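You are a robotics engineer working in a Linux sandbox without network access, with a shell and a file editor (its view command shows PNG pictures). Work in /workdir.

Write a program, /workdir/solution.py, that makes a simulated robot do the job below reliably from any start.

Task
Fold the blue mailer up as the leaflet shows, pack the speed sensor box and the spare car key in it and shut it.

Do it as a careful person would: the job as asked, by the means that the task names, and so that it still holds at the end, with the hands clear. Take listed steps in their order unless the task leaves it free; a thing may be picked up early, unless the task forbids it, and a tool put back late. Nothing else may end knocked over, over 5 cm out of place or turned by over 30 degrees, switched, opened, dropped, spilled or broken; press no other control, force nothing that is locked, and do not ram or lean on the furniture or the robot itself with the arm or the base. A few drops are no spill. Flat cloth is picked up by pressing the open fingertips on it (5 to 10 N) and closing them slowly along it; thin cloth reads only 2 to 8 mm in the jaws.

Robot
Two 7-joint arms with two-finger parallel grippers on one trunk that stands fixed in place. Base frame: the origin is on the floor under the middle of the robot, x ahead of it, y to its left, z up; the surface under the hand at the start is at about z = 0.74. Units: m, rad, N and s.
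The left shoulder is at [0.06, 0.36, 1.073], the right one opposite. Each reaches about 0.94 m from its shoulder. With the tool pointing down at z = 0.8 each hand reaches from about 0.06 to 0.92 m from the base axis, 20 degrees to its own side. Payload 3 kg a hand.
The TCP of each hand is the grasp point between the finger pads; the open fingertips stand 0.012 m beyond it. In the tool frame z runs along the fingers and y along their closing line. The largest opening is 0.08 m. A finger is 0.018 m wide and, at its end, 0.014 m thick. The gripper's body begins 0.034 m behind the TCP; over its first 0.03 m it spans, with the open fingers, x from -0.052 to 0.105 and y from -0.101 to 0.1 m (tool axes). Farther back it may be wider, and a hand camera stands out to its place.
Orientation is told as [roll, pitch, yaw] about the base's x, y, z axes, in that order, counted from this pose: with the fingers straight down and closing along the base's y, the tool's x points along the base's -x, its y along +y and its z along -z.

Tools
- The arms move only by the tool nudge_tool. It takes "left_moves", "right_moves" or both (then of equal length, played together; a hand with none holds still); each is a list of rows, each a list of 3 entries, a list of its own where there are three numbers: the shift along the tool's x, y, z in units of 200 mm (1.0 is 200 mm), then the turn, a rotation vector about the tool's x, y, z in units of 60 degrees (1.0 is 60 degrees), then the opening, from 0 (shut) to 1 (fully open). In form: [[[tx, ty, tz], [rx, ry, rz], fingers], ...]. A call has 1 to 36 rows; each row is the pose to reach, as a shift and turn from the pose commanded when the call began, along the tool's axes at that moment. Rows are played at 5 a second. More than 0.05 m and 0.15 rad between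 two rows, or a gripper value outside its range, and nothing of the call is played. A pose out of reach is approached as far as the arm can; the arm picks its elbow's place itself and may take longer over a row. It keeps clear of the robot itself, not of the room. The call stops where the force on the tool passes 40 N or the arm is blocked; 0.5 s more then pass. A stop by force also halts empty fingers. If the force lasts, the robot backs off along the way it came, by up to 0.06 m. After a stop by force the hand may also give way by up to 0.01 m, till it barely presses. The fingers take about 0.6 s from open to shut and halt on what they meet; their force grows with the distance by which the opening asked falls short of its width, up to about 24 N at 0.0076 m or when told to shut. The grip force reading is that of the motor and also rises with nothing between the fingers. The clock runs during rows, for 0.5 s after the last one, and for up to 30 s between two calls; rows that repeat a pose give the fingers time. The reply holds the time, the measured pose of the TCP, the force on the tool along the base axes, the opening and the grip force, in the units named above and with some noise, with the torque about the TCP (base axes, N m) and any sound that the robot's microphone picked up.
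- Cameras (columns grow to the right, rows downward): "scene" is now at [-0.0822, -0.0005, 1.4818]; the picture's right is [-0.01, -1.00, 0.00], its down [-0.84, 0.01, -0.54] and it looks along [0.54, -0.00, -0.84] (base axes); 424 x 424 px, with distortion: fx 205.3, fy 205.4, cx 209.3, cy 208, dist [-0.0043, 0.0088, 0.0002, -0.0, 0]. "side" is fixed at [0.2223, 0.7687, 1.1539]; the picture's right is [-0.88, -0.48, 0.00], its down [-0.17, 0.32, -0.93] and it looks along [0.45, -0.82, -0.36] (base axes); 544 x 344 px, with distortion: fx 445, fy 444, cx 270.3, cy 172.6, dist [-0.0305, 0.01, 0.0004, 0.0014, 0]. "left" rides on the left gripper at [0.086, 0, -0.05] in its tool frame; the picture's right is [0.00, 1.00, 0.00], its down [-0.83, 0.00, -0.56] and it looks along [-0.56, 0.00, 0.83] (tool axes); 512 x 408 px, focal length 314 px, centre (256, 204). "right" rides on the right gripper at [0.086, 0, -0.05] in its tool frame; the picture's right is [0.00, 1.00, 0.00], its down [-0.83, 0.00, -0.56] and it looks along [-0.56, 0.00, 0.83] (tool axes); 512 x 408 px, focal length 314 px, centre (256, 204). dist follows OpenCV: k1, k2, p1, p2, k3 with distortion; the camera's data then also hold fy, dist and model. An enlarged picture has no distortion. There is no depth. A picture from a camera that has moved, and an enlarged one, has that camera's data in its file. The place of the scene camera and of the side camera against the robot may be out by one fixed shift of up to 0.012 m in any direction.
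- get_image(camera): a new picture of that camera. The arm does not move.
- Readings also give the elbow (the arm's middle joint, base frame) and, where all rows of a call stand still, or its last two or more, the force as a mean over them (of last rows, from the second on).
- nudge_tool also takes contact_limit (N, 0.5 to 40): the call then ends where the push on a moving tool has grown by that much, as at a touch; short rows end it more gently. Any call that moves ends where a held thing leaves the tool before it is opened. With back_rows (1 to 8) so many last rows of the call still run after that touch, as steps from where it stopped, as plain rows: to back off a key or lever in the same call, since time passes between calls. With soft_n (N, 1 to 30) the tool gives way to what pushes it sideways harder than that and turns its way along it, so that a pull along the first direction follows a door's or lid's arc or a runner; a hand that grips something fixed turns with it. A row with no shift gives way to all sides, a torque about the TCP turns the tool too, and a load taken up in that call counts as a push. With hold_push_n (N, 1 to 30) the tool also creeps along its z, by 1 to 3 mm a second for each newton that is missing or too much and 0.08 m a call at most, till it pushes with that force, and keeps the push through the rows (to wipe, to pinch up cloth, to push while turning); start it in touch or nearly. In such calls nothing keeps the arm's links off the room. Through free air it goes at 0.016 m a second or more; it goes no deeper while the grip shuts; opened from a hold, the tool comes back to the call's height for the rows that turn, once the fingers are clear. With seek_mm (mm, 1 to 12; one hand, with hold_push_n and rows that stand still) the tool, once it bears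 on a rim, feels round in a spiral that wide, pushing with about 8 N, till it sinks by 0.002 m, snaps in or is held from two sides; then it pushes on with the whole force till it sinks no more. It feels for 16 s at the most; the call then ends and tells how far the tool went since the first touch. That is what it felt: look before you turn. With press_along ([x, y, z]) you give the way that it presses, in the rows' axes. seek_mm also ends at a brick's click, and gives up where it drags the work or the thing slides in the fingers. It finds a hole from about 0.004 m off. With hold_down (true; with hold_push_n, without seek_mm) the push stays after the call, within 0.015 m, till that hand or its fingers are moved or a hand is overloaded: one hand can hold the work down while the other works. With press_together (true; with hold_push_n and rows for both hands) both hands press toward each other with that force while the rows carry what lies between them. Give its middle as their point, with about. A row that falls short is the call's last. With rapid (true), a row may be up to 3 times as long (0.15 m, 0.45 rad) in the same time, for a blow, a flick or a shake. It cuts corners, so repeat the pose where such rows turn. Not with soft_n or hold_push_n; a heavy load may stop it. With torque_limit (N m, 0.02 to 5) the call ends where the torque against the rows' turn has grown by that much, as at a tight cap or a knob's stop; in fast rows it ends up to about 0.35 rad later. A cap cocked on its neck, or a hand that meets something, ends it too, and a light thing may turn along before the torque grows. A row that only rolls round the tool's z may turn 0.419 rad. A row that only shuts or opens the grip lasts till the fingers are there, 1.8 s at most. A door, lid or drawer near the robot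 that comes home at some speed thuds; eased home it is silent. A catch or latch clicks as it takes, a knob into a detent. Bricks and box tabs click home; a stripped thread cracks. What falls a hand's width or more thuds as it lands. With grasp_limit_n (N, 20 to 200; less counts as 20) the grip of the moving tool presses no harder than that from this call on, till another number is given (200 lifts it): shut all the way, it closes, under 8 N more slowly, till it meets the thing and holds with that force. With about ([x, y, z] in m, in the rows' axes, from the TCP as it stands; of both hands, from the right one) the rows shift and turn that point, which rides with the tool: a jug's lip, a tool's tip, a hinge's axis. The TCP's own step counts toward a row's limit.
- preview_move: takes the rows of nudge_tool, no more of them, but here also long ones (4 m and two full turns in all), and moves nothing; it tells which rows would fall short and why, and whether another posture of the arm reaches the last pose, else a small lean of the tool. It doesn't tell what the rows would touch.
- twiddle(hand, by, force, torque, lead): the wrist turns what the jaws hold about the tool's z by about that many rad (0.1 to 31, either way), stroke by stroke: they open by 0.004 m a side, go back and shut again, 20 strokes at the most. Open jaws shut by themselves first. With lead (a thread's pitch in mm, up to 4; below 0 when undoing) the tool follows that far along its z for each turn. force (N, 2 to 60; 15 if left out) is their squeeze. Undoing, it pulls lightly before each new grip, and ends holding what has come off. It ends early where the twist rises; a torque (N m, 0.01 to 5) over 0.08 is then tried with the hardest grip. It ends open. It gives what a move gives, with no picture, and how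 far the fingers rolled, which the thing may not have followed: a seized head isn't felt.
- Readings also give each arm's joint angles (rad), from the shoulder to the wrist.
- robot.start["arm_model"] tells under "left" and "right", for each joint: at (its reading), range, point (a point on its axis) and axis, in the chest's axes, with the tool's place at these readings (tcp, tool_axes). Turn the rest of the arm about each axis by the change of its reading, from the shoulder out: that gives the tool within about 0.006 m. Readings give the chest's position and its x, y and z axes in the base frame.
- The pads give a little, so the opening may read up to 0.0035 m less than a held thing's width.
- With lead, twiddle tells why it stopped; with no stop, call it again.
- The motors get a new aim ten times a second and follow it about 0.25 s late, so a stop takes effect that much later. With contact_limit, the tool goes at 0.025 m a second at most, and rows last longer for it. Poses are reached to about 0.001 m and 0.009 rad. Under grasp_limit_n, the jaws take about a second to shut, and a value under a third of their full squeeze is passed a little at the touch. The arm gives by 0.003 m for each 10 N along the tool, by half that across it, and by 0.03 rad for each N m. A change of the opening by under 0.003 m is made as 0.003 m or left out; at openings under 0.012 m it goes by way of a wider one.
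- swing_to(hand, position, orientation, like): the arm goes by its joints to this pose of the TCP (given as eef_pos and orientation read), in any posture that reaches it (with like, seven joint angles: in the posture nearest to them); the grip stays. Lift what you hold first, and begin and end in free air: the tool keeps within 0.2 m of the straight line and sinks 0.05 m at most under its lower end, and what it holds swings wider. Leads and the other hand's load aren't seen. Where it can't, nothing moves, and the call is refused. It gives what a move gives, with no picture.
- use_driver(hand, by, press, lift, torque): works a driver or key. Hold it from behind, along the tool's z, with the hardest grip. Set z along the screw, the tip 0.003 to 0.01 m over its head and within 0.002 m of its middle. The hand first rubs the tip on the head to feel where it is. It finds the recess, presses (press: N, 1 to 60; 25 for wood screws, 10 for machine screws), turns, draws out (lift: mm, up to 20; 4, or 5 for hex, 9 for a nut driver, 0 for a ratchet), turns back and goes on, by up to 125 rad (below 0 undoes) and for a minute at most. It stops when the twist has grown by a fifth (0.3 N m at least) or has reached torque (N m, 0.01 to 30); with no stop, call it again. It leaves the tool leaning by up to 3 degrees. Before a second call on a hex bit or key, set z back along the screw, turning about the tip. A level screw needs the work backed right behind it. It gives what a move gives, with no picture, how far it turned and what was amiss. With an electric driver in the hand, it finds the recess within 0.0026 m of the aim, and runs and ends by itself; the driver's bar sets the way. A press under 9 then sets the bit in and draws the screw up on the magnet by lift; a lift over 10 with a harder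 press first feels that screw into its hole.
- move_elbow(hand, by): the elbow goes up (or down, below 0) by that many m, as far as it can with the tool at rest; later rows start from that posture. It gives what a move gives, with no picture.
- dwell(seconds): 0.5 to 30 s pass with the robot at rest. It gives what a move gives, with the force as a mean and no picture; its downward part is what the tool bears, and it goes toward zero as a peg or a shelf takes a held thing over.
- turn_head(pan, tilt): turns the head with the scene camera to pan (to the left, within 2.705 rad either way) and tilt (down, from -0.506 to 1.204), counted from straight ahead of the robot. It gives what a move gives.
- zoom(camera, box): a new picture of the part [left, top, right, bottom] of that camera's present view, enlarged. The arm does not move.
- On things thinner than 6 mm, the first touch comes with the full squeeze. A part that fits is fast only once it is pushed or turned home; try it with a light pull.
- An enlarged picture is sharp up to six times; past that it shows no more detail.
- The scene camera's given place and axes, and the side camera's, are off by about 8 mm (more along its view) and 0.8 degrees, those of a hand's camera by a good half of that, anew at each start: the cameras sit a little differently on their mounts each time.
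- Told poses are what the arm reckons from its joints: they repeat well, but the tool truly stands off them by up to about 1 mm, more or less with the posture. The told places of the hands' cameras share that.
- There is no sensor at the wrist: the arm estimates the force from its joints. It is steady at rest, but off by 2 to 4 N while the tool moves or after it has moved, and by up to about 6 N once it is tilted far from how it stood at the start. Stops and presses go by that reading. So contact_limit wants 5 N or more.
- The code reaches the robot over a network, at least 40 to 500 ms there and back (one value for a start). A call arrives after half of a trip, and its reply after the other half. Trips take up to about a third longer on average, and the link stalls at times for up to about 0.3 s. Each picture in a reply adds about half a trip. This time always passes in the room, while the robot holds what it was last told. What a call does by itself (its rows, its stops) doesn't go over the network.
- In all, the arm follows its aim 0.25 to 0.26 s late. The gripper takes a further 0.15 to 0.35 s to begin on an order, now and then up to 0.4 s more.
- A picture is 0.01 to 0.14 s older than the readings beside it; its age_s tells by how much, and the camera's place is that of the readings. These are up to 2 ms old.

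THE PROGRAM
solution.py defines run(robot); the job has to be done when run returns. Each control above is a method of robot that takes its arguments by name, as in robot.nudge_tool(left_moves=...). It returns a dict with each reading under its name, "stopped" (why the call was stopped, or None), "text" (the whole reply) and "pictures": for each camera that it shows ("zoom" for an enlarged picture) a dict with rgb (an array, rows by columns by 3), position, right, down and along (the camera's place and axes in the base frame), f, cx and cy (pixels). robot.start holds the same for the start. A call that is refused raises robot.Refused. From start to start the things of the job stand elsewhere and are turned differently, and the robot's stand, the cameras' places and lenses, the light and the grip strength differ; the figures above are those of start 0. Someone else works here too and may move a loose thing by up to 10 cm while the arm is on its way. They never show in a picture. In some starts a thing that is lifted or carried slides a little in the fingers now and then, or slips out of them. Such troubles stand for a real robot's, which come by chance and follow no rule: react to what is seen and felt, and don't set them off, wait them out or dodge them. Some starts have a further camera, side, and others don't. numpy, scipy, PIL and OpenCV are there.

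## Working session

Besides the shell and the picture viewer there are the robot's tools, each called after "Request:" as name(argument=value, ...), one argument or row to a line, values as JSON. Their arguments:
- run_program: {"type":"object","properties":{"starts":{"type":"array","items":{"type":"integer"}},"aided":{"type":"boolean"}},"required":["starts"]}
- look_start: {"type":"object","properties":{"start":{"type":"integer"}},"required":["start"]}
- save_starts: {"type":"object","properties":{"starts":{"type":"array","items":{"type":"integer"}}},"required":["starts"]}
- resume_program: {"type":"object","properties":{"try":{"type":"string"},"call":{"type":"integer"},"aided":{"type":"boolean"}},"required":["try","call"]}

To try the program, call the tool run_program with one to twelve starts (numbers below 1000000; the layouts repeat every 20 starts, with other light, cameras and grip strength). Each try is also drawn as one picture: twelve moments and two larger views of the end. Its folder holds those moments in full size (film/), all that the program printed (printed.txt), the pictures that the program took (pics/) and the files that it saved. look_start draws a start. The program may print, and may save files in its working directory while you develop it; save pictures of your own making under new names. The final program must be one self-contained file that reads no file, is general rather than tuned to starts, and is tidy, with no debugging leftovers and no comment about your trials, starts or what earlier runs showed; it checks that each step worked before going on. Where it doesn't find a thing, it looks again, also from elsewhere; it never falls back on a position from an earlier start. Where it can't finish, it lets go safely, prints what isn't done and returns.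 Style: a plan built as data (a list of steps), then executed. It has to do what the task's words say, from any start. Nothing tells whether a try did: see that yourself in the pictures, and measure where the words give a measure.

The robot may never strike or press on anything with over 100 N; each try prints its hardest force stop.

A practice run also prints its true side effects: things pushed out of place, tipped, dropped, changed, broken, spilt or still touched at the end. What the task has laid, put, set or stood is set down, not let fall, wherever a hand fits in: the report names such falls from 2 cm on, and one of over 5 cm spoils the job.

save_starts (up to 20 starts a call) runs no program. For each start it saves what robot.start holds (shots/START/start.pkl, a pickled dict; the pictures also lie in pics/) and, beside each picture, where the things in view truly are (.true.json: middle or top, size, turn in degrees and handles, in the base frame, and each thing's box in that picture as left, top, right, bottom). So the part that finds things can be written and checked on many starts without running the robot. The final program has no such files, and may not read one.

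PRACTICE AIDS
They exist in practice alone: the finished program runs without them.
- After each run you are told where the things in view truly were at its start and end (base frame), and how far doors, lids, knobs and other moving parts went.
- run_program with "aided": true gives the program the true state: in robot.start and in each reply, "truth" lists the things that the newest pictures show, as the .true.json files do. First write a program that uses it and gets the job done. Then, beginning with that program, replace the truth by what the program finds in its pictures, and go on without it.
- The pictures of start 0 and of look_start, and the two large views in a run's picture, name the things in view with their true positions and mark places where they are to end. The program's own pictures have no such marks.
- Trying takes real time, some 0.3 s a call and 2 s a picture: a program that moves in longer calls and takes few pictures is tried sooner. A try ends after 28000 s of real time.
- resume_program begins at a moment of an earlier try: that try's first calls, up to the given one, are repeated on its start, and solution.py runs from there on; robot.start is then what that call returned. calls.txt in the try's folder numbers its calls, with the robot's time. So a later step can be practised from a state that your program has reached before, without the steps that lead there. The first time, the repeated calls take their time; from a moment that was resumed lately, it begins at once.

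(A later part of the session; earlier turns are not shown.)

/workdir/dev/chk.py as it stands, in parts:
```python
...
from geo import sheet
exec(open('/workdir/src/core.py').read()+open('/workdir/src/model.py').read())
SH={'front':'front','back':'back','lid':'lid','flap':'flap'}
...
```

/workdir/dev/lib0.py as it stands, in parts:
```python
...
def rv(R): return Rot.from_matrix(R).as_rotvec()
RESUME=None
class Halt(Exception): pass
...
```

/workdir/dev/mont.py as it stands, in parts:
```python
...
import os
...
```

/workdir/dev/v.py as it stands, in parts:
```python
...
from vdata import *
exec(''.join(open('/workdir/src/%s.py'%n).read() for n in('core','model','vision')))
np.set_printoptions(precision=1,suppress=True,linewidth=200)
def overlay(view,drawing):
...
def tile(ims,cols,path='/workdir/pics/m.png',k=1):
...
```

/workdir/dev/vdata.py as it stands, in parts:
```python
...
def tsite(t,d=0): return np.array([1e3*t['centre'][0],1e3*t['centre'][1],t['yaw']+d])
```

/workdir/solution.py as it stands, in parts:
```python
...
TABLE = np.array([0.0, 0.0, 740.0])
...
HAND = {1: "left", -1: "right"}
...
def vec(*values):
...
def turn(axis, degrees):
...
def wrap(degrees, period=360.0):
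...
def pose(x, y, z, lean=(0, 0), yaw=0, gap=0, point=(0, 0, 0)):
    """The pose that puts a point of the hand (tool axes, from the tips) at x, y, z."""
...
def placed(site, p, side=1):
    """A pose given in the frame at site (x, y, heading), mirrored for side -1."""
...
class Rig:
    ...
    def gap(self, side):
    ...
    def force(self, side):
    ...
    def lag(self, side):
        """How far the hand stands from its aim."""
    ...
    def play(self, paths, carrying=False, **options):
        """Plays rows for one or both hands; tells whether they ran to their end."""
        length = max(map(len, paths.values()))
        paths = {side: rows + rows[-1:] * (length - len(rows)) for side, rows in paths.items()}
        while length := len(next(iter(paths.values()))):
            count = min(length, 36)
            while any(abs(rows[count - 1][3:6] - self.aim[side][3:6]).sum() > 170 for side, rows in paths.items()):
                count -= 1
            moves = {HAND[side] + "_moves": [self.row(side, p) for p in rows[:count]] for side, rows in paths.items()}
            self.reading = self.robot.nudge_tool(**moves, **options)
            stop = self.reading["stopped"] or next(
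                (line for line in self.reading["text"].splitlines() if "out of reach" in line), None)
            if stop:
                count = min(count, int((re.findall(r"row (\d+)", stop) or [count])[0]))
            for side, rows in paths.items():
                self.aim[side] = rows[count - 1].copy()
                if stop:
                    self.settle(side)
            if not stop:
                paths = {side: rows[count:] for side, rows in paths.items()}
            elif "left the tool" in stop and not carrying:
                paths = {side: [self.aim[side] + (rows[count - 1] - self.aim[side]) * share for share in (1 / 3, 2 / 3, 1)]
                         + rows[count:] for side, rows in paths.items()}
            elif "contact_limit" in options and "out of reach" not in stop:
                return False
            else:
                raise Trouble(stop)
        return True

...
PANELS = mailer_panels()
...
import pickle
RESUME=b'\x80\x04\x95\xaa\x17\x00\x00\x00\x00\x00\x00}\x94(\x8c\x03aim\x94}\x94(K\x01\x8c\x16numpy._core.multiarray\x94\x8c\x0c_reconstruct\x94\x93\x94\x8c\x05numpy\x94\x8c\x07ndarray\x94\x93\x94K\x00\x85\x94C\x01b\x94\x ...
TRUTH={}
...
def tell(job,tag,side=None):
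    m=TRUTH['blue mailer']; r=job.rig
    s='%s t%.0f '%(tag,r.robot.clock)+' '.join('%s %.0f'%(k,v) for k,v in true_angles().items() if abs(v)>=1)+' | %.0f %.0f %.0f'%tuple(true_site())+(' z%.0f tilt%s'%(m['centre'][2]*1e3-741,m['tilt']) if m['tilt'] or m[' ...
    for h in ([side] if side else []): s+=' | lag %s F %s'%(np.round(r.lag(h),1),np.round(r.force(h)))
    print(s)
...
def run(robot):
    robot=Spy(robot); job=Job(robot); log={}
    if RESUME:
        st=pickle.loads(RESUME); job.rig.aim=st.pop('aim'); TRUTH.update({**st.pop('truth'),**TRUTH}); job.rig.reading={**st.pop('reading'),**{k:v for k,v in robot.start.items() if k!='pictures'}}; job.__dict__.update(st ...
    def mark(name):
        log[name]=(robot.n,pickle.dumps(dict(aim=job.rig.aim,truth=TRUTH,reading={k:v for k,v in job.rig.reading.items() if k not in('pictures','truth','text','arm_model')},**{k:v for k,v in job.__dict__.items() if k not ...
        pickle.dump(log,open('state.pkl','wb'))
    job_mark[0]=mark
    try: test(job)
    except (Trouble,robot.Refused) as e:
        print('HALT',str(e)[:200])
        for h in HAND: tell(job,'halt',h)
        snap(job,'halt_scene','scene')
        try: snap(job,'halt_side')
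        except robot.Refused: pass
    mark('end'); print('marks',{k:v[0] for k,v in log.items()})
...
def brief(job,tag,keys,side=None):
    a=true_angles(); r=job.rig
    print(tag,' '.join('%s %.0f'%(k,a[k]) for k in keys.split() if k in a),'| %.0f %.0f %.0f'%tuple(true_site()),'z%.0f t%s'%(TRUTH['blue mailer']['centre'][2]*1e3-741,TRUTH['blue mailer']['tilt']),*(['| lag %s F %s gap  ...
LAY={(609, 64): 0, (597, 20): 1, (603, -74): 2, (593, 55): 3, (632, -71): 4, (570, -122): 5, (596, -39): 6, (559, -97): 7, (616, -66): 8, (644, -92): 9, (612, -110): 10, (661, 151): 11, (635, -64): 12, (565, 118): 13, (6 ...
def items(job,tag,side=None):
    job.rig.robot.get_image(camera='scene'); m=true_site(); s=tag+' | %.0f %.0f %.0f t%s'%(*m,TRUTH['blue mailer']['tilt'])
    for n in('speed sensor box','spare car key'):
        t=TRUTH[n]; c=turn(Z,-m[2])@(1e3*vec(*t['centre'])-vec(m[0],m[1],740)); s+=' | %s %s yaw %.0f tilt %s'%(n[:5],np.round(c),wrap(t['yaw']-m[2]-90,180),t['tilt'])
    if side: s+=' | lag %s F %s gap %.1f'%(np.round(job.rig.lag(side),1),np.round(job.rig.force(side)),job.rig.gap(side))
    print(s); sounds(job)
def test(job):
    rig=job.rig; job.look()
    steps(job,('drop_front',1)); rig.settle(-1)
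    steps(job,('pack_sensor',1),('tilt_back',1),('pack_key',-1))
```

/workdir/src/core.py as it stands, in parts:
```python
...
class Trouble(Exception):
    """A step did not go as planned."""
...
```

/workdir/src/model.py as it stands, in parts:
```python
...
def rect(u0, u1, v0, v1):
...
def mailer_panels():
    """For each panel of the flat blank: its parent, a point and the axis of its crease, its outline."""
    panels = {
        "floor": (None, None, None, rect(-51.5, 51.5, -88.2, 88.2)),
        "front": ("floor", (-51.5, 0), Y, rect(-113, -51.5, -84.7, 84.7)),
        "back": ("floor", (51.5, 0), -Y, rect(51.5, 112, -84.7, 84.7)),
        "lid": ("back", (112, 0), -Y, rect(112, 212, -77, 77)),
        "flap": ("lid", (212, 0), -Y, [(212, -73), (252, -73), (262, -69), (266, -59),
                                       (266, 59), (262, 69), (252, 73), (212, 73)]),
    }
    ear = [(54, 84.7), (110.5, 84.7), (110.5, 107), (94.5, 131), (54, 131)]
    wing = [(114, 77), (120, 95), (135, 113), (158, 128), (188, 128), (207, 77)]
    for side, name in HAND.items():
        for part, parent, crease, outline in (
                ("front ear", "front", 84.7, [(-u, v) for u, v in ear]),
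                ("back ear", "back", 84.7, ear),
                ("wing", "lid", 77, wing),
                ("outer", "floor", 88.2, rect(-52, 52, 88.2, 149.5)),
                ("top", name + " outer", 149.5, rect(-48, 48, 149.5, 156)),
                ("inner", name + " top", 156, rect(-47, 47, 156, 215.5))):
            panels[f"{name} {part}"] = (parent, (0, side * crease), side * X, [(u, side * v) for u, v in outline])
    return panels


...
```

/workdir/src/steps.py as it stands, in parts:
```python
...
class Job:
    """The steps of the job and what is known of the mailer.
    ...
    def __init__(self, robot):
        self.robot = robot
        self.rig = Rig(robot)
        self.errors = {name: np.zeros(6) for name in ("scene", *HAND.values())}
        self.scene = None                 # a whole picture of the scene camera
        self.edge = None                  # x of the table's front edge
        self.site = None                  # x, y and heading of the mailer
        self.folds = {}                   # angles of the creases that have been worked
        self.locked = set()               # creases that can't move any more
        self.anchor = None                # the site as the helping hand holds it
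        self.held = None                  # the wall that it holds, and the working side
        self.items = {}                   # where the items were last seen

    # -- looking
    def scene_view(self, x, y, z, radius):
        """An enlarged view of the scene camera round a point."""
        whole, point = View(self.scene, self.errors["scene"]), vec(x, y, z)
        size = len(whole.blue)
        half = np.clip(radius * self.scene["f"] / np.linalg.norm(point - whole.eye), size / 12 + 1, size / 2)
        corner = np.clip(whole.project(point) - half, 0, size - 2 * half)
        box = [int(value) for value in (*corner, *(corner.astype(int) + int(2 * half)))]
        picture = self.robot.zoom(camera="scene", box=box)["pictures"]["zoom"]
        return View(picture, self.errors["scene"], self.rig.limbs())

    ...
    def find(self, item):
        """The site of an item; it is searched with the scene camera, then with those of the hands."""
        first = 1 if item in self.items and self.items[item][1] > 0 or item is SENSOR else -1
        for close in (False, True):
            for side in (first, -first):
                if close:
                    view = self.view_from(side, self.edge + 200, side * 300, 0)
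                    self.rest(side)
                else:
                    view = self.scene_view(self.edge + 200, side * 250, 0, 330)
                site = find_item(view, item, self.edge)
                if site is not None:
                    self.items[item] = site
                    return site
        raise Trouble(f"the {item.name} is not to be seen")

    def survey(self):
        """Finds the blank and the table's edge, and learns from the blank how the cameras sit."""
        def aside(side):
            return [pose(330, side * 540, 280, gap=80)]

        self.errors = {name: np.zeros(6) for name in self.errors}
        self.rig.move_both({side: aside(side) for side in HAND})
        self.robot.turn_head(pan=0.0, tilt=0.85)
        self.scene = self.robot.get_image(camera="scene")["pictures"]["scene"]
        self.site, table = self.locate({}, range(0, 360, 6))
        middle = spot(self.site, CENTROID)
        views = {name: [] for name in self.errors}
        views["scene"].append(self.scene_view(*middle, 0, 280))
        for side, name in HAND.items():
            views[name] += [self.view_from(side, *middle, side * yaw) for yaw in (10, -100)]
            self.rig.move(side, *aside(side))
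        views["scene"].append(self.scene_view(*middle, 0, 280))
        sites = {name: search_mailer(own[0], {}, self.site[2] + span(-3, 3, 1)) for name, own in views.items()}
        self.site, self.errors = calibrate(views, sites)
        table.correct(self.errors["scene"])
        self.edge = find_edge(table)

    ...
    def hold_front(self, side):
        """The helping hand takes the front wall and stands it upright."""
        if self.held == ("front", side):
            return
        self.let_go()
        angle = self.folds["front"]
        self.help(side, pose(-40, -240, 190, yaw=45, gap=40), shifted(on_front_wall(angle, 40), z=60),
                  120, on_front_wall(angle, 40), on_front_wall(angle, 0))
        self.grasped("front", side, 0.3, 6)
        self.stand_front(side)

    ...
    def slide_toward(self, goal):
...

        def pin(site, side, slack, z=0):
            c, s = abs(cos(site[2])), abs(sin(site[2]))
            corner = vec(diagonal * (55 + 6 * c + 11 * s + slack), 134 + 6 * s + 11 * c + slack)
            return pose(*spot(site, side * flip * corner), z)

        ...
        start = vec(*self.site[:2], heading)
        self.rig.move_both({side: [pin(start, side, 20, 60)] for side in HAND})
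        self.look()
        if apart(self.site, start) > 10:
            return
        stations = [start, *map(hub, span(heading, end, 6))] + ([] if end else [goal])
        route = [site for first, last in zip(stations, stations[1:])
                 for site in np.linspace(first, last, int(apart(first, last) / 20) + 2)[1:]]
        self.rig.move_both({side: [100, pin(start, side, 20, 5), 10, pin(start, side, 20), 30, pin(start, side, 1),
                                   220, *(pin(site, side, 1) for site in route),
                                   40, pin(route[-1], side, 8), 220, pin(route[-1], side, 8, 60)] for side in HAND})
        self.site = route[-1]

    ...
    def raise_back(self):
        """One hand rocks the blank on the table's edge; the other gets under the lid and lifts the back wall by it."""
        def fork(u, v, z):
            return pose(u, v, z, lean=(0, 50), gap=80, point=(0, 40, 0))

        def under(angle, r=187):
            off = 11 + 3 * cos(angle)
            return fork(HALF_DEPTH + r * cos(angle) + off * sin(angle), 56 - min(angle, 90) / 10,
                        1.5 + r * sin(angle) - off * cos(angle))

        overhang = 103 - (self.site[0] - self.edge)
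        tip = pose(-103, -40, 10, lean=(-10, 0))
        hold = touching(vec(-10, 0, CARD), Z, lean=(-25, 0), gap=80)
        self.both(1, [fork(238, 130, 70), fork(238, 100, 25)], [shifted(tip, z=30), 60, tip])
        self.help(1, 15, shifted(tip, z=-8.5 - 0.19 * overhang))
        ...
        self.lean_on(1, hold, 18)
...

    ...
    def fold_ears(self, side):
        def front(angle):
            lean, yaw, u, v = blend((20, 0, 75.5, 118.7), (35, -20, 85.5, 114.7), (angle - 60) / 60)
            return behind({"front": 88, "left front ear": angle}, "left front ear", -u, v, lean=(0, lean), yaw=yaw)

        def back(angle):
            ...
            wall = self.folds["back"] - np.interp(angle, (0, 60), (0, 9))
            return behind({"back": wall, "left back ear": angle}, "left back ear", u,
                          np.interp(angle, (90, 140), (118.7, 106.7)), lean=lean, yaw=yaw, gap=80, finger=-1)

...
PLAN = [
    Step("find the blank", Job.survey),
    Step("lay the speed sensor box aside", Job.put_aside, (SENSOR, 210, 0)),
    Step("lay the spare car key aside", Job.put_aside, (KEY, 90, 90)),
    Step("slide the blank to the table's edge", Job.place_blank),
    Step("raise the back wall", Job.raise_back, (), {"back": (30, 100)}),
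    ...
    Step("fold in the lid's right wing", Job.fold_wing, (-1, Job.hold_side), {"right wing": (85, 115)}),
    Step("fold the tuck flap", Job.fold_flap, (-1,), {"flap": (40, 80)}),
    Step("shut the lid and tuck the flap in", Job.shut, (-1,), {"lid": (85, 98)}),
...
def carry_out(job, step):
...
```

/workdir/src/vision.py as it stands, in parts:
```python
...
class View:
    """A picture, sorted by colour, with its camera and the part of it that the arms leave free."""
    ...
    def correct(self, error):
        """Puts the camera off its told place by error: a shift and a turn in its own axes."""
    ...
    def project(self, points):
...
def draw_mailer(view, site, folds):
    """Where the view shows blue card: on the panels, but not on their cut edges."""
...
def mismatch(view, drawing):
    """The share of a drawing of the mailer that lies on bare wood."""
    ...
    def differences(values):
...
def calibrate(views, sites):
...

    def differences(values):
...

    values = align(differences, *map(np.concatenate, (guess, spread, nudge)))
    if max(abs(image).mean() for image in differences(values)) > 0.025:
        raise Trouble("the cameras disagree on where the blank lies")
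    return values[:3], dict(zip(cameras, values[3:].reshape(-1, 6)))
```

```bash
cd /workdir && python3 - <<'E'
s=open('src/steps.py').read()
s=s.replace('''        self.scene = None                 # a whole picture of the scene camera''','''        self.scene = None                 # a whole view of the scene camera''')
s=s.replace('''        whole, point = View(self.scene, self.errors["scene"]), vec(x, y, z)
        size = len(whole.blue)
        half = np.clip(radius * self.scene["f"] / np.linalg.norm(point - whole.eye), size / 12 + 1, size / 2)
        corner = np.clip(whole.project(point) - half, 0, size - 2 * half)''','''        point, size = vec(x, y, z), len(self.scene.blue)
        half = np.clip(radius * self.scene.picture["f"] / np.linalg.norm(point - self.scene.eye), size / 12 + 1, size / 2)
        corner = np.clip(self.scene.project(point) - half, 0, size - 2 * half)''')
s=s.replace('''self.scene = self.robot.get_image(camera="scene")["pictures"]["scene"]''','''self.scene = View(self.robot.get_image(camera="scene")["pictures"]["scene"])''')
s=s.replace('''        table.correct(self.errors["scene"])
''','''        for view in (self.scene, table):
            view.correct(self.errors["scene"])
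''')
s=s.replace('''        first = 1 if item in self.items and self.items[item][1] > 0 or item is SENSOR else -1
''','''        first = 1 if item is SENSOR else -1
''').replace("                    self.items[item] = site\n","").replace("        self.items = {}                   # where the items were last seen\n","")
open('src/steps.py','w').write(s)
E
cat > dev/harness.py <<'E'


# ---------------- dev harness
import pickle,time,traceback
np.set_printoptions(precision=1,suppress=True,linewidth=200)
RESUME=None
NCALL=0
TRUTH={}; LOG=[]; MARKS={}
class Spy:
    def __init__(s,r): s.r=r; s.Refused=r.Refused; s.start=r.start; s.clock=r.start.get('clock',0); s.n=NCALL; s.note(r.start)
    def note(s,r):
        s.clock=r.get('clock',s.clock); t=r.get('truth')
        if t:
            for x in (t['things'] if isinstance(t,dict) else t): TRUTH[x['name'].replace('blue mailer ','')]=x
    def __getattr__(s,n):
        def f(**k):
            r=getattr(s.r,n)(**k); s.n+=1; s.note(r)
            for l in (r.get('text') or '').splitlines():
                if 'heard' in l or 'out of reach' in l: print('   [%d] %s'%(s.n,l.strip()[:150]))
            if r.get('stopped'): print('   [%d] stopped: %s'%(s.n,r['stopped'][:150]))
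            return r
        return f
NAMES={'front':'front wall','back':'back wall','lid':'lid','flap':'tuck flap'}; SHORT={k:k for k in NAMES}
for _s,_n in(('L','left'),('R','right')):
    for _k,_p,_v in(('fear','front ear','front ear'),('bear','back ear','back ear'),('wing','wing','lid wing'),('outer','outer','outer wall'),('top','top','wall top'),('inner','inner','inner wall')): NAMES[_n+' '+_p]=_n+' '+_v; SHORT[_n+' '+_p]=_k+_s
def true_angles(): return {k:TRUTH[v]['now'] for k,v in NAMES.items() if v in TRUTH}
def true_site():
    m=TRUTH['blue mailer']; return vec(1e3*m['centre'][0],1e3*m['centre'][1],wrap(m['yaw']+90))
def dsite(a,b,per=360): return np.r_[a[:2]-b[:2],wrap(a[2]-b[2],per)]
def tell(job,tag,side=None):
    r=job.rig; s='%s t%.0f n%d '%(tag,job.robot.clock,job.robot.n)
    if TRUTH:
        m=TRUTH['blue mailer']; s+=' '.join('%s %.0f'%(SHORT[k],v) for k,v in true_angles().items() if abs(v)>=2 and k not in job.locked)+' | %.0f %.0f %.0f'%tuple(true_site())+(' tilt%s'%m['tilt'] if m['tilt'] else '')
    else: s+=' '.join('%s %.0f'%(SHORT[k],v) for k,v in job.folds.items() if k not in job.locked)+' | %s'%job.site
    s+=' | j1 %.1f %.1f'%tuple(r.reading[n+'_joint angles'][0] for n in HAND.values())
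    for h in ([side] if side else []): s+=' | lag %s F %s gap %.1f'%(r.lag(h),np.round(r.force(h)),r.gap(h))
    print(s)
def items(job,tag):
    m=true_site(); s=tag
    for n in('speed sensor box','spare car key'):
        t=TRUTH[n]; c=turn(Z,-m[2])@(1e3*vec(*t['centre'])-vec(m[0],m[1],740)); s+=' | %s %s yaw %.0f tilt %s'%(n[:5],np.round(c),wrap(t['yaw']-m[2]-90,180),t['tilt'])
    print(s)
def snap(job,name,cam='side',at=(0,0,50),rad=170):
    c=job.robot.get_image(camera=cam)['pictures'][cam]
    P=(placed(job.site,pose(*at))[:3]+TABLE)/1e3; d=P-c['position']; z=d@c['along']; u=vec(c['cx']+c['f']*(d@c['right'])/z,c['cy']+c['f']*(d@c['down'])/z)
    H,W=c['rgb'].shape[:2]; r=min(rad/1e3*c['f']/z,H/2); rx=r*W/H; x0=np.clip(u[0]-rx,0,W-2*rx); y0=np.clip(u[1]-r,0,H-2*r)
    p=job.robot.zoom(camera=cam,box=[int(b) for b in(x0,y0,x0+2*rx,y0+2*r)])['pictures']['zoom']
    cv2.imwrite(name+'.png',p['rgb'][:,:,::-1])
NOW=[None,'']
_init=View.__init__
def _vinit(s,picture,error=np.zeros(6),limbs=(),rows=None):
    limbs=list(limbs); s.args=dict(picture={k:v for k,v in picture.items() if k!='rgb'},png=cv2.imencode('.png',picture['rgb'])[1],error=error,limbs=limbs,rows=rows,truth=dict(TRUTH),step=NOW[1],n=NOW[0].robot.n); _init(s,picture,error,limbs,rows)
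View.__init__=_vinit
_fit=fit_mailer
def fit_mailer(view,site,folds,loose):
    out=_fit(view,site,folds,loose); LOG.append(('fit',view.args,site.copy(),dict(folds),loose,out))
    s='   fit mis %.3f'%mismatch(view,draw_mailer(view,*out))
    if TRUTH: a=true_angles(); s+=' err %s '%dsite(out[0],true_site())+' '.join('%s %.0f'%(SHORT[k],out[1][k]-a[k]) for k in loose if k in a)
    print(s); return out
_find=find_item
def find_item(view,item,edge):
    out=_find(view,item,edge); LOG.append(('item',view.args,tuple(item),edge,out)); t=TRUTH.get(item.name)
    print('   item',item.name[:5],out if out is None or not t else 'err %s'%dsite(out,vec(1e3*t['centre'][0],1e3*t['centre'][1],t['yaw']),180)); return out
_cal=calibrate
def calibrate(views,sites):
    LOG.append(('cal',{k:[v.args for v in w] for k,w in views.items()},sites)); t=time.process_time(); out=_cal(views,sites)
    print('   cal %.1fs'%(time.process_time()-t),dsite(out[0],true_site()) if TRUTH else out[0],*out[1].values()); return out
def mark(job,name):
    MARKS[name]=(job.robot.n,pickle.dumps(dict(aim=job.rig.aim,truth=TRUTH,reading={k:v for k,v in job.rig.reading.items() if k not in('pictures','truth','text','arm_model')},**{k:v for k,v in job.__dict__.items() if k not in('rig','robot','scene')})))
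    pickle.dump(MARKS,open('state.pkl','wb'))
def steps(job,first,last=99):
    for i,step in list(enumerate(PLAN))[first:last]:
        mark(job,str(i)); NOW[1]=i
        try: carry_out(job,step)
        finally: tell(job,'== %d %s'%(i,step.action.__name__))
        if i==0: print('   edge %.0f'%job.edge)
        if TRUTH and 'pack' in step.aim or 'settle' in step.aim and TRUTH: job.robot.get_image(camera='scene'); items(job,'   ')
def run(robot):
    robot=Spy(robot); job=Job(robot); NOW[0]=job
    if RESUME:
        st=pickle.loads(RESUME); job.rig.aim=st.pop('aim'); t=st.pop('truth'); TRUTH.update({**t,**TRUTH}); job.rig.reading={**st.pop('reading'),**{k:v for k,v in robot.start.items() if k!='pictures'}}; job.__dict__.update(st)
        job.scene=View(robot.get_image(camera='scene')['pictures']['scene'],job.errors['scene'])
    try: test(job)
    except Exception as e:
        print('HALT',repr(e)[:200])
        if not isinstance(e,(Trouble,robot.Refused)): traceback.print_exc()
        else: print('   at',[(f.name,f.lineno) for f in traceback.extract_tb(e.__traceback__)][-4:])
        robot.get_image(camera='scene')
        for h in HAND: tell(job,'halt',h)
        if job.site is not None:
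            snap(job,'halt_scene','scene',rad=230)
            try: snap(job,'halt_side',rad=230)
            except robot.Refused: pass
    mark(job,'end'); pickle.dump(LOG,open('log.pkl','wb')); print('marks',' '.join('%s:%d'%(k,v[0]) for k,v in MARKS.items()))
E
cat > dev/mk.py <<'E'
"""mk.py 'python body of test(job)' | file.py  [run mark]: builds solution.py = src parts + harness + experiment"""
import sys,pickle,glob,os
s=''.join(open('/workdir/src/%s.py'%n).read() for n in('core','model','vision','steps'))+open('/workdir/dev/harness.py').read()
if len(sys.argv)>2:
    d=glob.glob('/workdir/runs/%s'%(sys.argv[2] if '_' in sys.argv[2] else '%03d_*'%int(sys.argv[2])))[0]
    n,blob=pickle.load(open(d+'/state.pkl','rb'))[sys.argv[3]]; print('resume',os.path.basename(d),'call',n)
    s=s.replace('RESUME=None','RESUME=%r'%blob).replace('NCALL=0','NCALL=%d'%n)
s+=open(sys.argv[1]).read() if os.path.exists(sys.argv[1]) else 'def test(job):\n    '+sys.argv[1]+'\n'
compile(s,'solution.py','exec'); open('/workdir/solution.py','w').write(s)
E
python3 dev/mk.py 'steps(job,0,4)'; python3 -m pyflakes solution.py 2>&1 | head
```

```text
python3.13: No module named pyflakes
```

Request:
run_program(
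  starts=[2],
  aided=true,
)

```text
start 2: the program ran to its end; ended at 37 s after 21 calls; force stops 0; side effects: none; picture: runs/050_start2/film.png
truly, at the start (base frame, m): blue mailer middle [0.603, -0.074, 0.741], turned 109.0 degrees; speed sensor box middle [0.507, 0.34, 0.75], turned 98.0 degrees; blue mailer inside top [0.599, -0.075, 0.743], turned 109.0 degrees; spare car key middle [0.63, -0.375, 0.748], turned -103.0 degrees; blue mailer left back ear middle [0.562, -0.201, 0.741], turned to 0.0 degrees (shut 90.0, open 0.0); blue mailer left inner wall middle [0.663, -0.25, 0.741], turned to -0.0 degrees (shut 90.0, open 0.0); blue mailer left wall top middle [0.652, -0.219, 0.741], turned to -0.0 degrees (shut 90.0, open 0.0); blue mailer left lid wing middle [0.481, -0.22, 0.741], turned to 0.0 degrees (shut 90.0, open 0.0); blue mailer right inner wall middle [0.543, 0.102, 0.741], turned to -0.0 degrees (shut 90.0, open 0.0); blue mailer left outer wall middle [0.641, -0.186, 0.741], turned to -0.0 degrees (shut 90.0, open 0.0); blue mailer right wall top middle [0.554, 0.071, 0.741], turned to -0.0 degrees (shut 90.0, open 0.0); blue mailer right outer wall middle [0.565, 0.039, 0.741], turned to -0.0 degrees (shut 90.0, open 0.0); blue mailer right back ear middle [0.492, 0.002, 0.741], turned to 0.0 degrees (shut 90.0, open 0.0); blue mailer back wall middle [0.525, -0.1, 0.741], turned to -0.0 degrees (shut 90.0, open 0.0); blue mailer lid middle [0.449, -0.126, 0.741], turned to -0.0 degrees (shut 90.0, open 0.0); blue mailer left front ear middle [0.714, -0.15, 0.741], turned to -0.0 degrees (shut 90.0, open 0.0)
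truly, at the end (base frame, m): blue mailer middle [0.603, -0.074, 0.741], turned 109.0 degrees; speed sensor box middle [0.507, 0.34, 0.75], turned 98.0 degrees; blue mailer inside top [0.599, -0.075, 0.743], turned 109.0 degrees; spare car key middle [0.63, -0.375, 0.748], turned -103.0 degrees
truly, parts that move: blue mailer left back ear turns from 90 (shut) to 0 (open) degrees: 0 at the start, 0 to 0 on the way, 0 at the end; blue mailer left inner wall turns from 90 (shut) to 0 (open) degrees: -0 at the start, -0 to -0 on the way, -0 at the end; blue mailer left wall top turns from 90 (shut) to 0 (open) degrees: -0 at the start, -0 to -0 on the way, -0 at the end; blue mailer left lid wing turns from 90 (shut) to 0 (open) degrees: 0 at the start, 0 to 0 on the way, 0 at the end; blue mailer right inner wall turns from 90 (shut) to 0 (open) degrees: -0 at the start, -0 to -0 on the way, -0 at the end; blue mailer left outer wall turns from 90 (shut) to 0 (open) degrees: -0 at the start, -0 to -0 on the way, -0 at the end; blue mailer right wall top turns from 90 (shut) to 0 (open) degrees: -0 at the start, -0 to -0 on the way, -0 at the end; blue mailer right outer wall turns from 90 (shut) to 0 (open) degrees: -0 at the start, -0 to -0 on the way, -0 at the end
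   fit mis 0.001 err [-1.4 -8.6 -0.3] 
== 0 survey t29 n16  | 603 -74 -161 | j1 -0.6 -0.5
HALT Trouble('the cameras disagree on where the blank lies')
   at [('carry_out', 1048), ('survey', 633), ('calibrate', 1119), ('calibrate', 536)]
halt t29 n17  | 603 -74 -161 | j1 -0.6 -0.5 | lag [ 0.3 -0.8  0. ] F [1. 0. 1.] gap 80.0
halt t29 n17  | 603 -74 -161 | j1 -0.6 -0.5 | lag [-1.  -0.1  0. ] F [ 1. -0. -1.] gap 80.0
marks 0:0 end:21
```

```bash
cd /workdir && cat >> dev/v.py <<'E'
def mkview(a,error=None):
    p=dict(a['picture']); p['rgb']=cv2.imdecode(a['png'],1); return View(p,a['error'] if error is None else error,a['limbs'],a['rows'])
def load(run): return pickle.load(open(glob.glob('/workdir/runs/%s/log.pkl'%(run if '_' in str(run) else '%03d_*'%int(run)))[0],'rb'))
def dsite(a,b,per=360): return np.r_[a[:2]-b[:2],wrap(a[2]-b[2],per)]
E
cat > /tmp/t2.py <<'E'
exec(open('/workdir/dev/v.py').read().replace("exec(''.join(open('/workdir/src/%s.py'%n).read() for","exec(''.join(open('/workdir/src/%s.py'%n).read().replace('> 0.025','> 1') for"))
e=[x for x in load(sys.argv[1]) if x[0]=='cal'][0]
views={k:[mkview(a) for a in w] for k,w in e[1].items()}; m=tsite(e[1]['scene'][0]['truth']['blue mailer'],90)
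print({k:dsite(v,m) for k,v in e[2].items()})
t=time.time(); site,err=calibrate(views,e[2]); print(time.time()-t,dsite(site,m),err)
ims=[]
for k,w in views.items():
    for v in w: d=draw_mailer(v,site,{}); ims.append(overlay(v,d)); print(k,'%.4f %.4f'%(abs((d-v.blue)*v.free).mean(),mismatch(v,d)))
tile(ims,3)
E
python3 /tmp/t2.py 50
```

```text
{'scene': array([ -1. , -10. ,  -0.3]), 'left': array([  3. , -10. ,  -1.3]), 'right': array([-9. , -2. , -0.3])}
6.918257713317871 [ 0.4  0.  -0.3] {'scene': array([ 0. ,  5.9,  8.9, -0.4,  0.5, -0.2]), 'left': array([ 5.1,  1.5, -7.1, -0.2, -0.3,  0.6]), 'right': array([5.2, 6.3, 2.9, 0.1, 0.4, 0.4])}
scene 0.0324 0.0010
scene 0.0322 0.0010
left 0.0068 0.0006
left 0.0089 0.0017
right 0.0077 0.0007
right 0.0105 0.0011
```

View /workdir/pics/m.png

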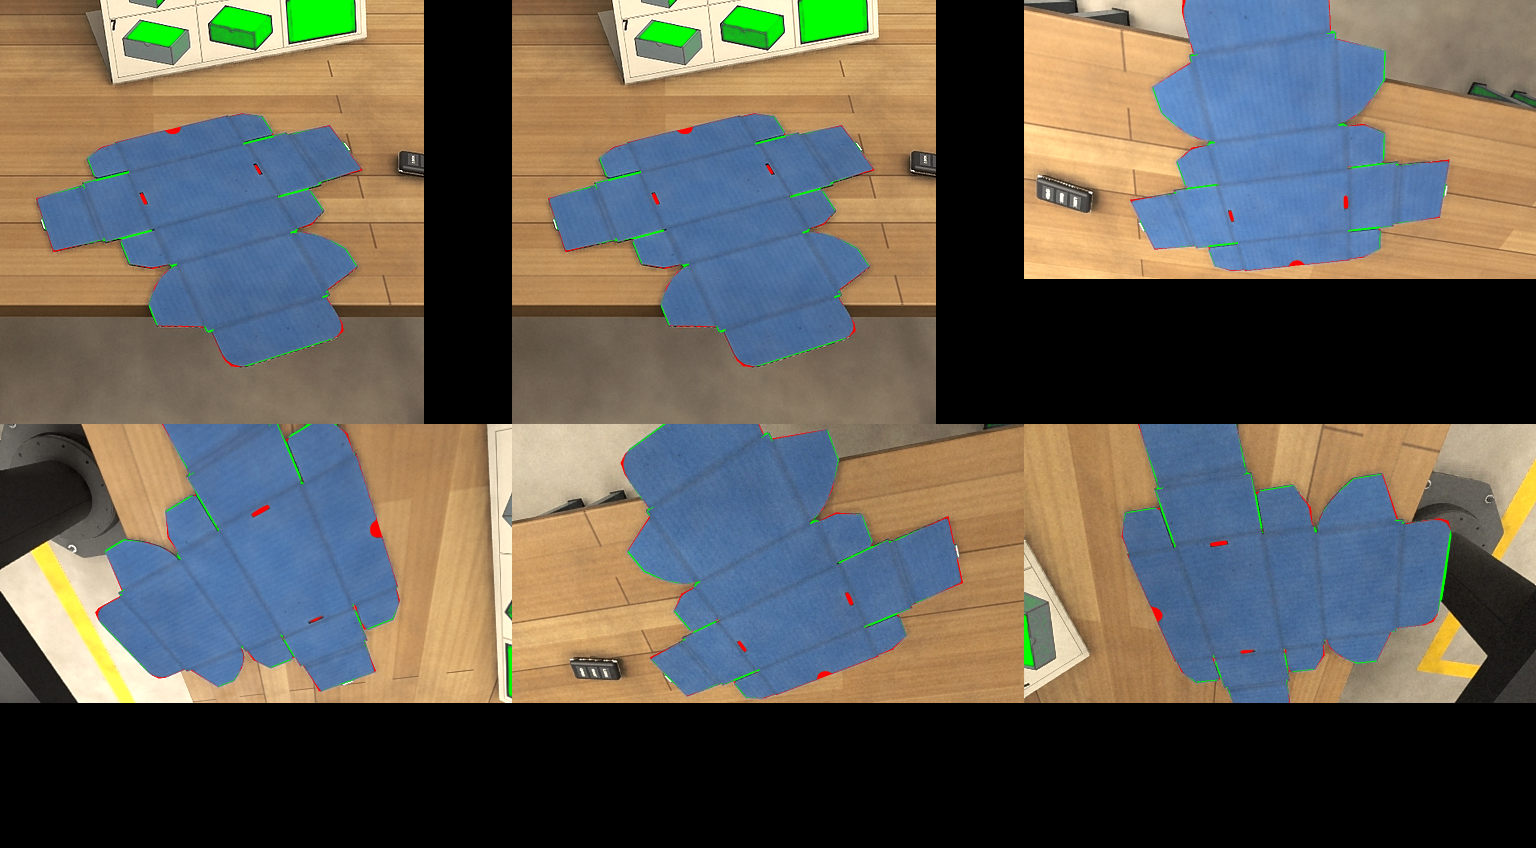

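```bash
cd /workdir && python3 - <<'E'
s=open('src/vision.py').read()
s=s.replace('''    if max(abs(image).mean() for image in differences(values)) > 0.025:
        raise Trouble("the cameras disagree on where the blank lies")
    return values[:3], dict(zip(cameras, values[3:].reshape(-1, 6)))
''','''    site, errors = values[:3], dict(zip(cameras, values[3:].reshape(-1, 6)))
    for name, error in errors.items():
        for view in views[name]:
            view.correct(error)
            if mismatch(view, draw_mailer(view, site, {})) > 0.008:
                raise Trouble("the cameras disagree on where the blank lies")
    return site, errors
''')
open('src/vision.py','w').write(s)
E
cat > /tmp/t3.py <<'E'
exec(open('/workdir/dev/v.py').read())
e=[x for x in load(50) if x[0]=='cal'][0]
views={k:[mkview(a) for a in w] for k,w in e[1].items()}
site,err=calibrate(views,e[2]); K=4
u,v=np.meshgrid(np.arange(-125,280,1/K),np.arange(0,230,1/K)); acc=0;n=0
for sg in(1,-1):
  P=np.dstack([u,sg*v,np.full(u.shape,3.)])@turn(Z,site[2]).T+(site[0],site[1],0)
  for k in('left','right'):
    for w in views[k]:
        px=(w.project(P)-.5).astype(np.float32); m=cv2.remap(np.ones_like(w.blue),px,None,0)
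        acc=acc+m[...,None]*cv2.remap(w.picture['rgb'],px,None,cv2.INTER_CUBIC).astype(np.float32); n=n+m
im=np.ascontiguousarray((acc/np.maximum(n,1)[...,None])[:,:,::-1]*1.3).clip(0,255).astype(np.uint8)
for nm,p in PANELS.items(): cv2.polylines(im,[((np.array(p[3])+(125,0))*K).astype(np.int32)],True,(0,255,255),1)
cv2.imwrite('/workdir/pics/m.png',im)
E
python3 /tmp/t3.py
```

```text
(no output)
```

View /workdir/pics/m.png

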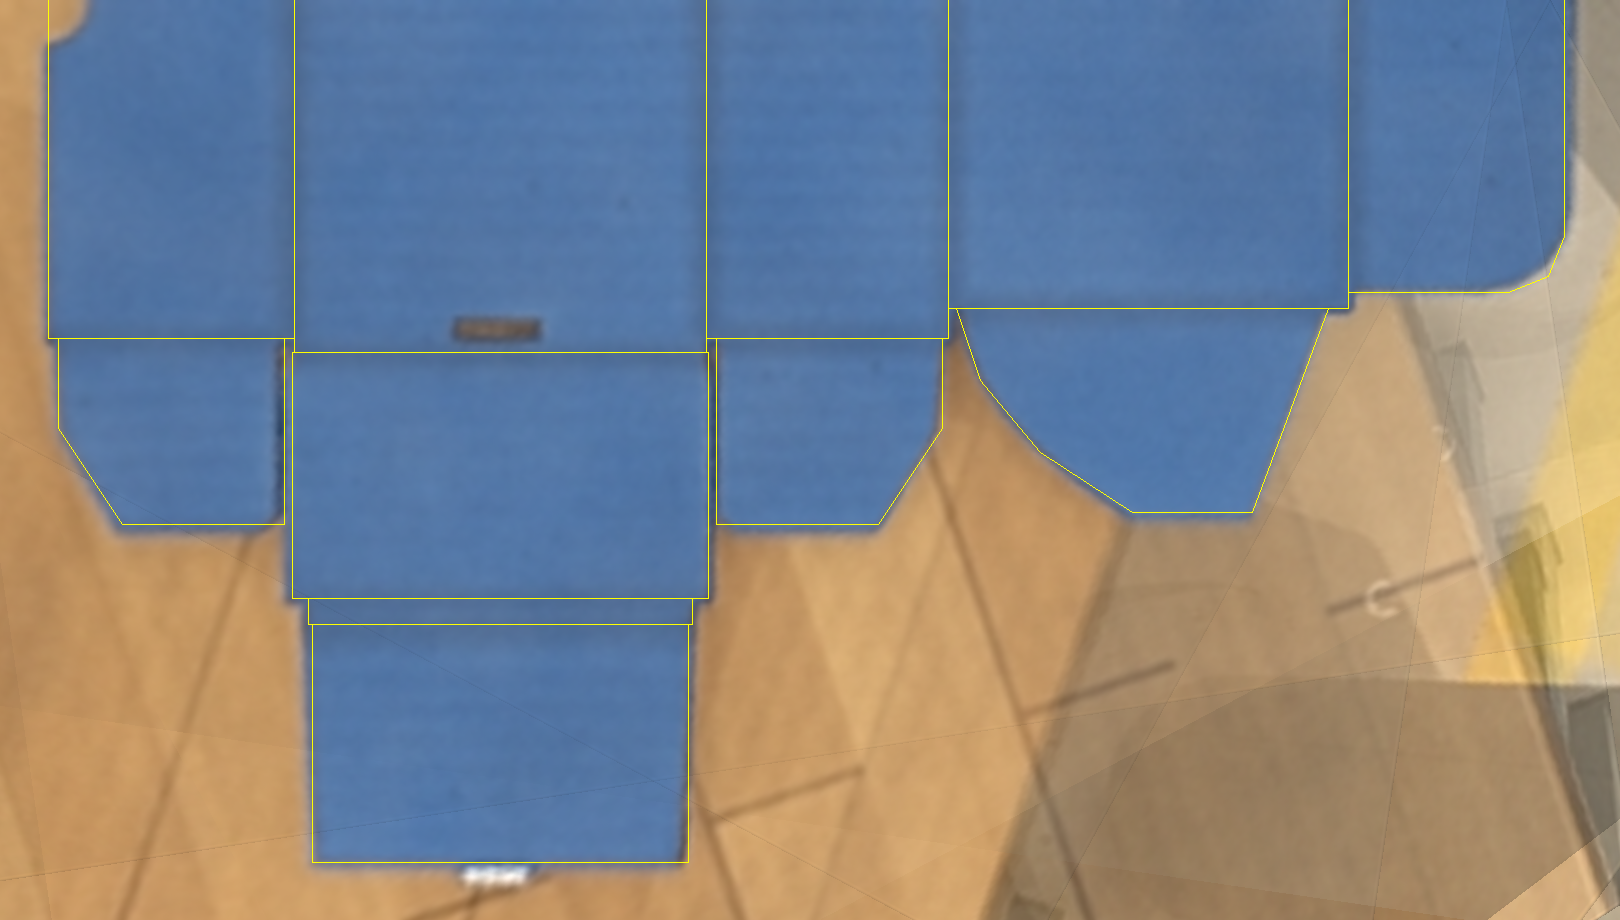

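```bash
cd /workdir && python3 - <<'E'
s=open('src/model.py').read()
s=s.replace('''[(212, -73), (252, -73), (262, -69), (266, -59),
                                       (266, 59), (262, 69), (252, 73), (212, 73)]''','''[(212, -72), (247, -72), (260, -67), (266.5, -54),
                                       (266.5, 54), (260, 67), (247, 72), (212, 72)]''')
s=s.replace("ear = [(54, 84.7), (110.5, 84.7), (110.5, 107), (94.5, 131), (54, 131)]","ear = [(53.2, 84.7), (110, 84.7), (110, 107), (94.5, 132), (53.2, 132)]")
s=s.replace("rect(-52, 52, 88.2, 149.5)","rect(-52.5, 52.5, 88.2, 149.5)")
s=s.replace("rect(-47, 47, 156, 215.5)","[(-48, 156), (48, 156), (45.5, 215.5), (-45.5, 215.5)]")
open('src/model.py','w').write(s)
s=open('src/steps.py').read()
s=s.replace("(55 + 6 * c + 11 * s + slack), 134 + 6 * s","(56 + 6 * c + 11 * s + slack), 135.5 + 6 * s")
open('src/steps.py','w').write(s)
E
python3 /tmp/t2.py 50; python3 dev/mk.py 'steps(job,0,4)'
```

```text
{'scene': array([ -1. , -10. ,  -0.3]), 'left': array([  3. , -10. ,  -1.3]), 'right': array([-9. , -2. , -0.3])}
5.424471139907837 [ 0.3 -0.2 -0.4] {'scene': array([-0.7,  6.9,  9.5, -0.5,  0.4, -0.2]), 'left': array([ 4.8, -0.4, -7.1,  0. , -0.3,  0.5]), 'right': array([3.7, 4.7, 2.9, 0.3, 0.3, 0.2])}
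scene 0.0314 0.0009
scene 0.0313 0.0010
left 0.0055 0.0005
left 0.0074 0.0018
right 0.0060 0.0006
right 0.0094 0.0012
```

Request:
run_program(
  starts=[2],
  aided=true,
)

```text
start 2: the program ran to its end; ended at 76 s after 46 calls; force stops 1, the hardest at 40 N; side effects: none; picture: runs/051_start2/film.png
truly, at the start (base frame, m): blue mailer middle [0.603, -0.074, 0.741], turned 109.0 degrees; speed sensor box middle [0.507, 0.34, 0.75], turned 98.0 degrees; blue mailer inside top [0.599, -0.075, 0.743], turned 109.0 degrees; spare car key middle [0.63, -0.375, 0.748], turned -103.0 degrees; blue mailer left back ear middle [0.562, -0.201, 0.741], turned to 0.0 degrees (shut 90.0, open 0.0); blue mailer left inner wall middle [0.663, -0.25, 0.741], turned to -0.0 degrees (shut 90.0, open 0.0); blue mailer left wall top middle [0.652, -0.219, 0.741], turned to -0.0 degrees (shut 90.0, open 0.0); blue mailer left lid wing middle [0.481, -0.22, 0.741], turned to 0.0 degrees (shut 90.0, open 0.0); blue mailer right inner wall middle [0.543, 0.102, 0.741], turned to -0.0 degrees (shut 90.0, open 0.0); blue mailer left outer wall middle [0.641, -0.186, 0.741], turned to -0.0 degrees (shut 90.0, open 0.0); blue mailer right wall top middle [0.554, 0.071, 0.741], turned to -0.0 degrees (shut 90.0, open 0.0); blue mailer right outer wall middle [0.565, 0.039, 0.741], turned to -0.0 degrees (shut 90.0, open 0.0); blue mailer right back ear middle [0.492, 0.002, 0.741], turned to 0.0 degrees (shut 90.0, open 0.0); blue mailer back wall middle [0.525, -0.1, 0.741], turned to -0.0 degrees (shut 90.0, open 0.0); blue mailer lid middle [0.449, -0.126, 0.741], turned to -0.0 degrees (shut 90.0, open 0.0); blue mailer left front ear middle [0.714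, -0.15, 0.741], turned to -0.0 degrees (shut 90.0, open 0.0)
truly, at the end (base frame, m): blue mailer middle [0.603, -0.074, 0.741], turned 109.0 degrees; speed sensor box middle [0.626, 0.44, 0.75], turned 180.0 degrees; blue mailer inside top [0.599, -0.075, 0.743], turned 109.0 degrees; spare car key middle [0.505, -0.441, 0.748], turned -90.0 degrees; blue mailer right front ear middle [0.645, 0.054, 0.741], turned to -0.0 degrees (shut 90.0, open 0.0); blue mailer left back ear middle [0.562, -0.201, 0.741], turned to 0.0 degrees (shut 90.0, open 0.0); blue mailer right wall top middle [0.554, 0.071, 0.741], turned to -0.0 degrees (shut 90.0, open 0.0); blue mailer left wall top middle [0.652, -0.219, 0.741], turned to -0.0 degrees (shut 90.0, open 0.0); blue mailer right inner wall middle [0.543, 0.102, 0.741], turned to -0.0 degrees (shut 90.0, open 0.0); blue mailer left inner wall middle [0.663, -0.25, 0.741], turned to -0.0 degrees (shut 90.0, open 0.0); blue mailer right outer wall middle [0.565, 0.039, 0.741], turned to -0.0 degrees (shut 90.0, open 0.0); blue mailer left outer wall middle [0.641, -0.186, 0.741], turned to -0.0 degrees (shut 90.0, open 0.0); blue mailer left lid wing middle [0.481, -0.22, 0.741], turned to 0.0 degrees (shut 90.0, open 0.0); blue mailer front wall middle [0.681, -0.048, 0.741], turned to 0.0 degrees (shut 90.0, open 0.0); blue mailer back wall middle [0.525, -0.1, 0.741], turned to -0.0 degrees (shut 90.0, open 0.0); blue mailer right back ear middle [0.492, 0.002, 0.741], turned to 0.0 degrees (shut 90.0, open 0.0)
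truly, parts that move: blue mailer left back ear turns from 90 (shut) to 0 (open) degrees: 0 at the start, 0 to 0 on the way, 0 at the end; blue mailer left inner wall turns from 90 (shut) to 0 (open) degrees: -0 at the start, -0 to -0 on the way, -0 at the end; blue mailer left wall top turns from 90 (shut) to 0 (open) degrees: -0 at the start, -0 to -0 on the way, -0 at the end; blue mailer left lid wing turns from 90 (shut) to 0 (open) degrees: 0 at the start, 0 to 0 on the way, 0 at the end; blue mailer right inner wall turns from 90 (shut) to 0 (open) degrees: -0 at the start, -0 to -0 on the way, -0 at the end; blue mailer left outer wall turns from 90 (shut) to 0 (open) degrees: -0 at the start, -0 to -0 on the way, -0 at the end; blue mailer right wall top turns from 90 (shut) to 0 (open) degrees: -0 at the start, -0 to -0 on the way, -0 at the end; blue mailer right outer wall turns from 90 (shut) to 0 (open) degrees: -0 at the start, -0 to -0 on the way, -0 at the end
   fit mis 0.001 err [-1.5 -8.7 -0.3] 
   cal 6.1s [ 0.3 -0.3 -0.6] [-1.8  7.9 10.5 -0.5  0.3 -0.4] [ 5.2  0.2 -7.  -0.  -0.2  0.3] [5.5 5.4 3.1 0.2 0.5 0. ]
== 0 survey t27 n16  | 603 -74 -161 | j1 -0.6 -0.5
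   edge 415
   item speed err [4.2 1.4 0.2]
   item speed err [0.4 0.2 0.3]
   item speed err [-0.   0.3 -0.3]
== 1 put_aside t52 n26  | 603 -74 -161 | j1 -0.0 -0.5
   item spare err [ 1.4 -2.  -9.2]
   item spare err [-0.6  1.3  0.1]
   item spare err [-0.9  0.8 -0.9]
== 2 put_aside t68 n36  | 603 -74 -161 | j1 -0.0 -0.6
   fit mis 0.001 err [ 0.6 -0.3 -0.6] 
   fit mis 0.001 err [ 0.5 -0.3 -0.6] 
   [41] stopped: stopped in row 9 (right hand): the force on the tool passed its limit at 40 N (the readings are from after the stop); the commanded pose is now the me
== 3 place_blank t74 n41  | 603 -74 -161 | j1 0.3 -0.2
HALT Trouble('stopped in row 9 (right hand): the force on the tool passed its limit at 40 N (the readings are from after the stop); the commanded pose is now the measured one')
   at [('place_blank', 760), ('slide_toward', 791), ('move_both', 190), ('play', 176)]
halt t74 n42  | 603 -74 -161 | j1 0.3 -0.2 | lag [0. 0. 0.] F [-1. -0. -1.] gap 0.0
halt t74 n42  | 603 -74 -161 | j1 0.3 -0.2 | lag [0. 0. 0.] F [ 1. -3.  1.] gap 0.0
marks 0:0 1:16 2:26 3:36 end:46
```

```bash
cd /workdir && tail -8 runs/051_start2/calls.txt | cut -c1-400; python3 - <<'E'
import pickle,numpy as np
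np.set_printoptions(precision=1,suppress=True)
st=pickle.loads(pickle.load(open('/workdir/runs/051_start2/state.pkl','rb'))['end'][1]); print(st['aim'],st['site'])
E
python3 dev/mont.py 2 424 runs/051_start2/halt_s*.png
```

```text
39 71.7 s nudge_tool
40 71.8 s zoom
41 74.5 s nudge_tool
42 74.6 s get_image
43 74.8 s get_image
44 75.0 s zoom
45 75.3 s get_image
46 75.5 s zoom
{1: array([627.1, 103.3,   0.1,   0.2,  -0. ,  -0.1,   0. ]), -1: array([ 577.7, -252.8,   -0.2,    0.1,    0.1,    0.2,    0. ])} [603.5 -74.3 198.4]
```

View /workdir/pics/m.png

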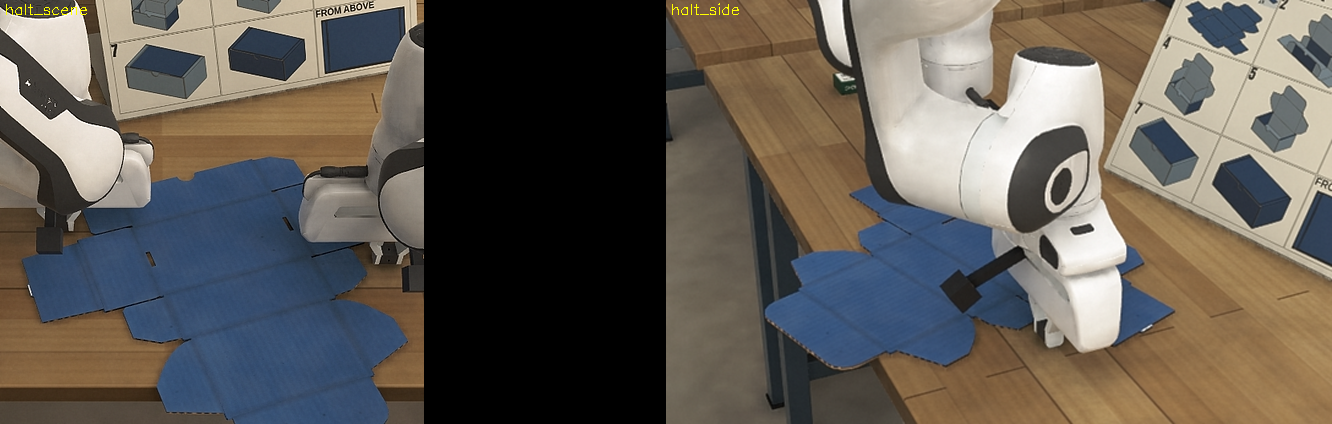

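```bash
cd /workdir && python3 - <<'E'
s=open('src/steps.py').read()
s=s.replace("def pin(site, side, slack, z=0):","def pin(site, side, slack, z=1.6):")
s=s.replace("[100, pin(start, side, 20, 5), 10, pin(start, side, 20), 30,","[100, pin(start, side, 20, 7), 10, pin(start, side, 20), 30,")
open('src/steps.py','w').write(s)
E
python3 dev/mk.py 'steps(job,3)' 51 3
```

```text
resume 051_start2 call 36
```

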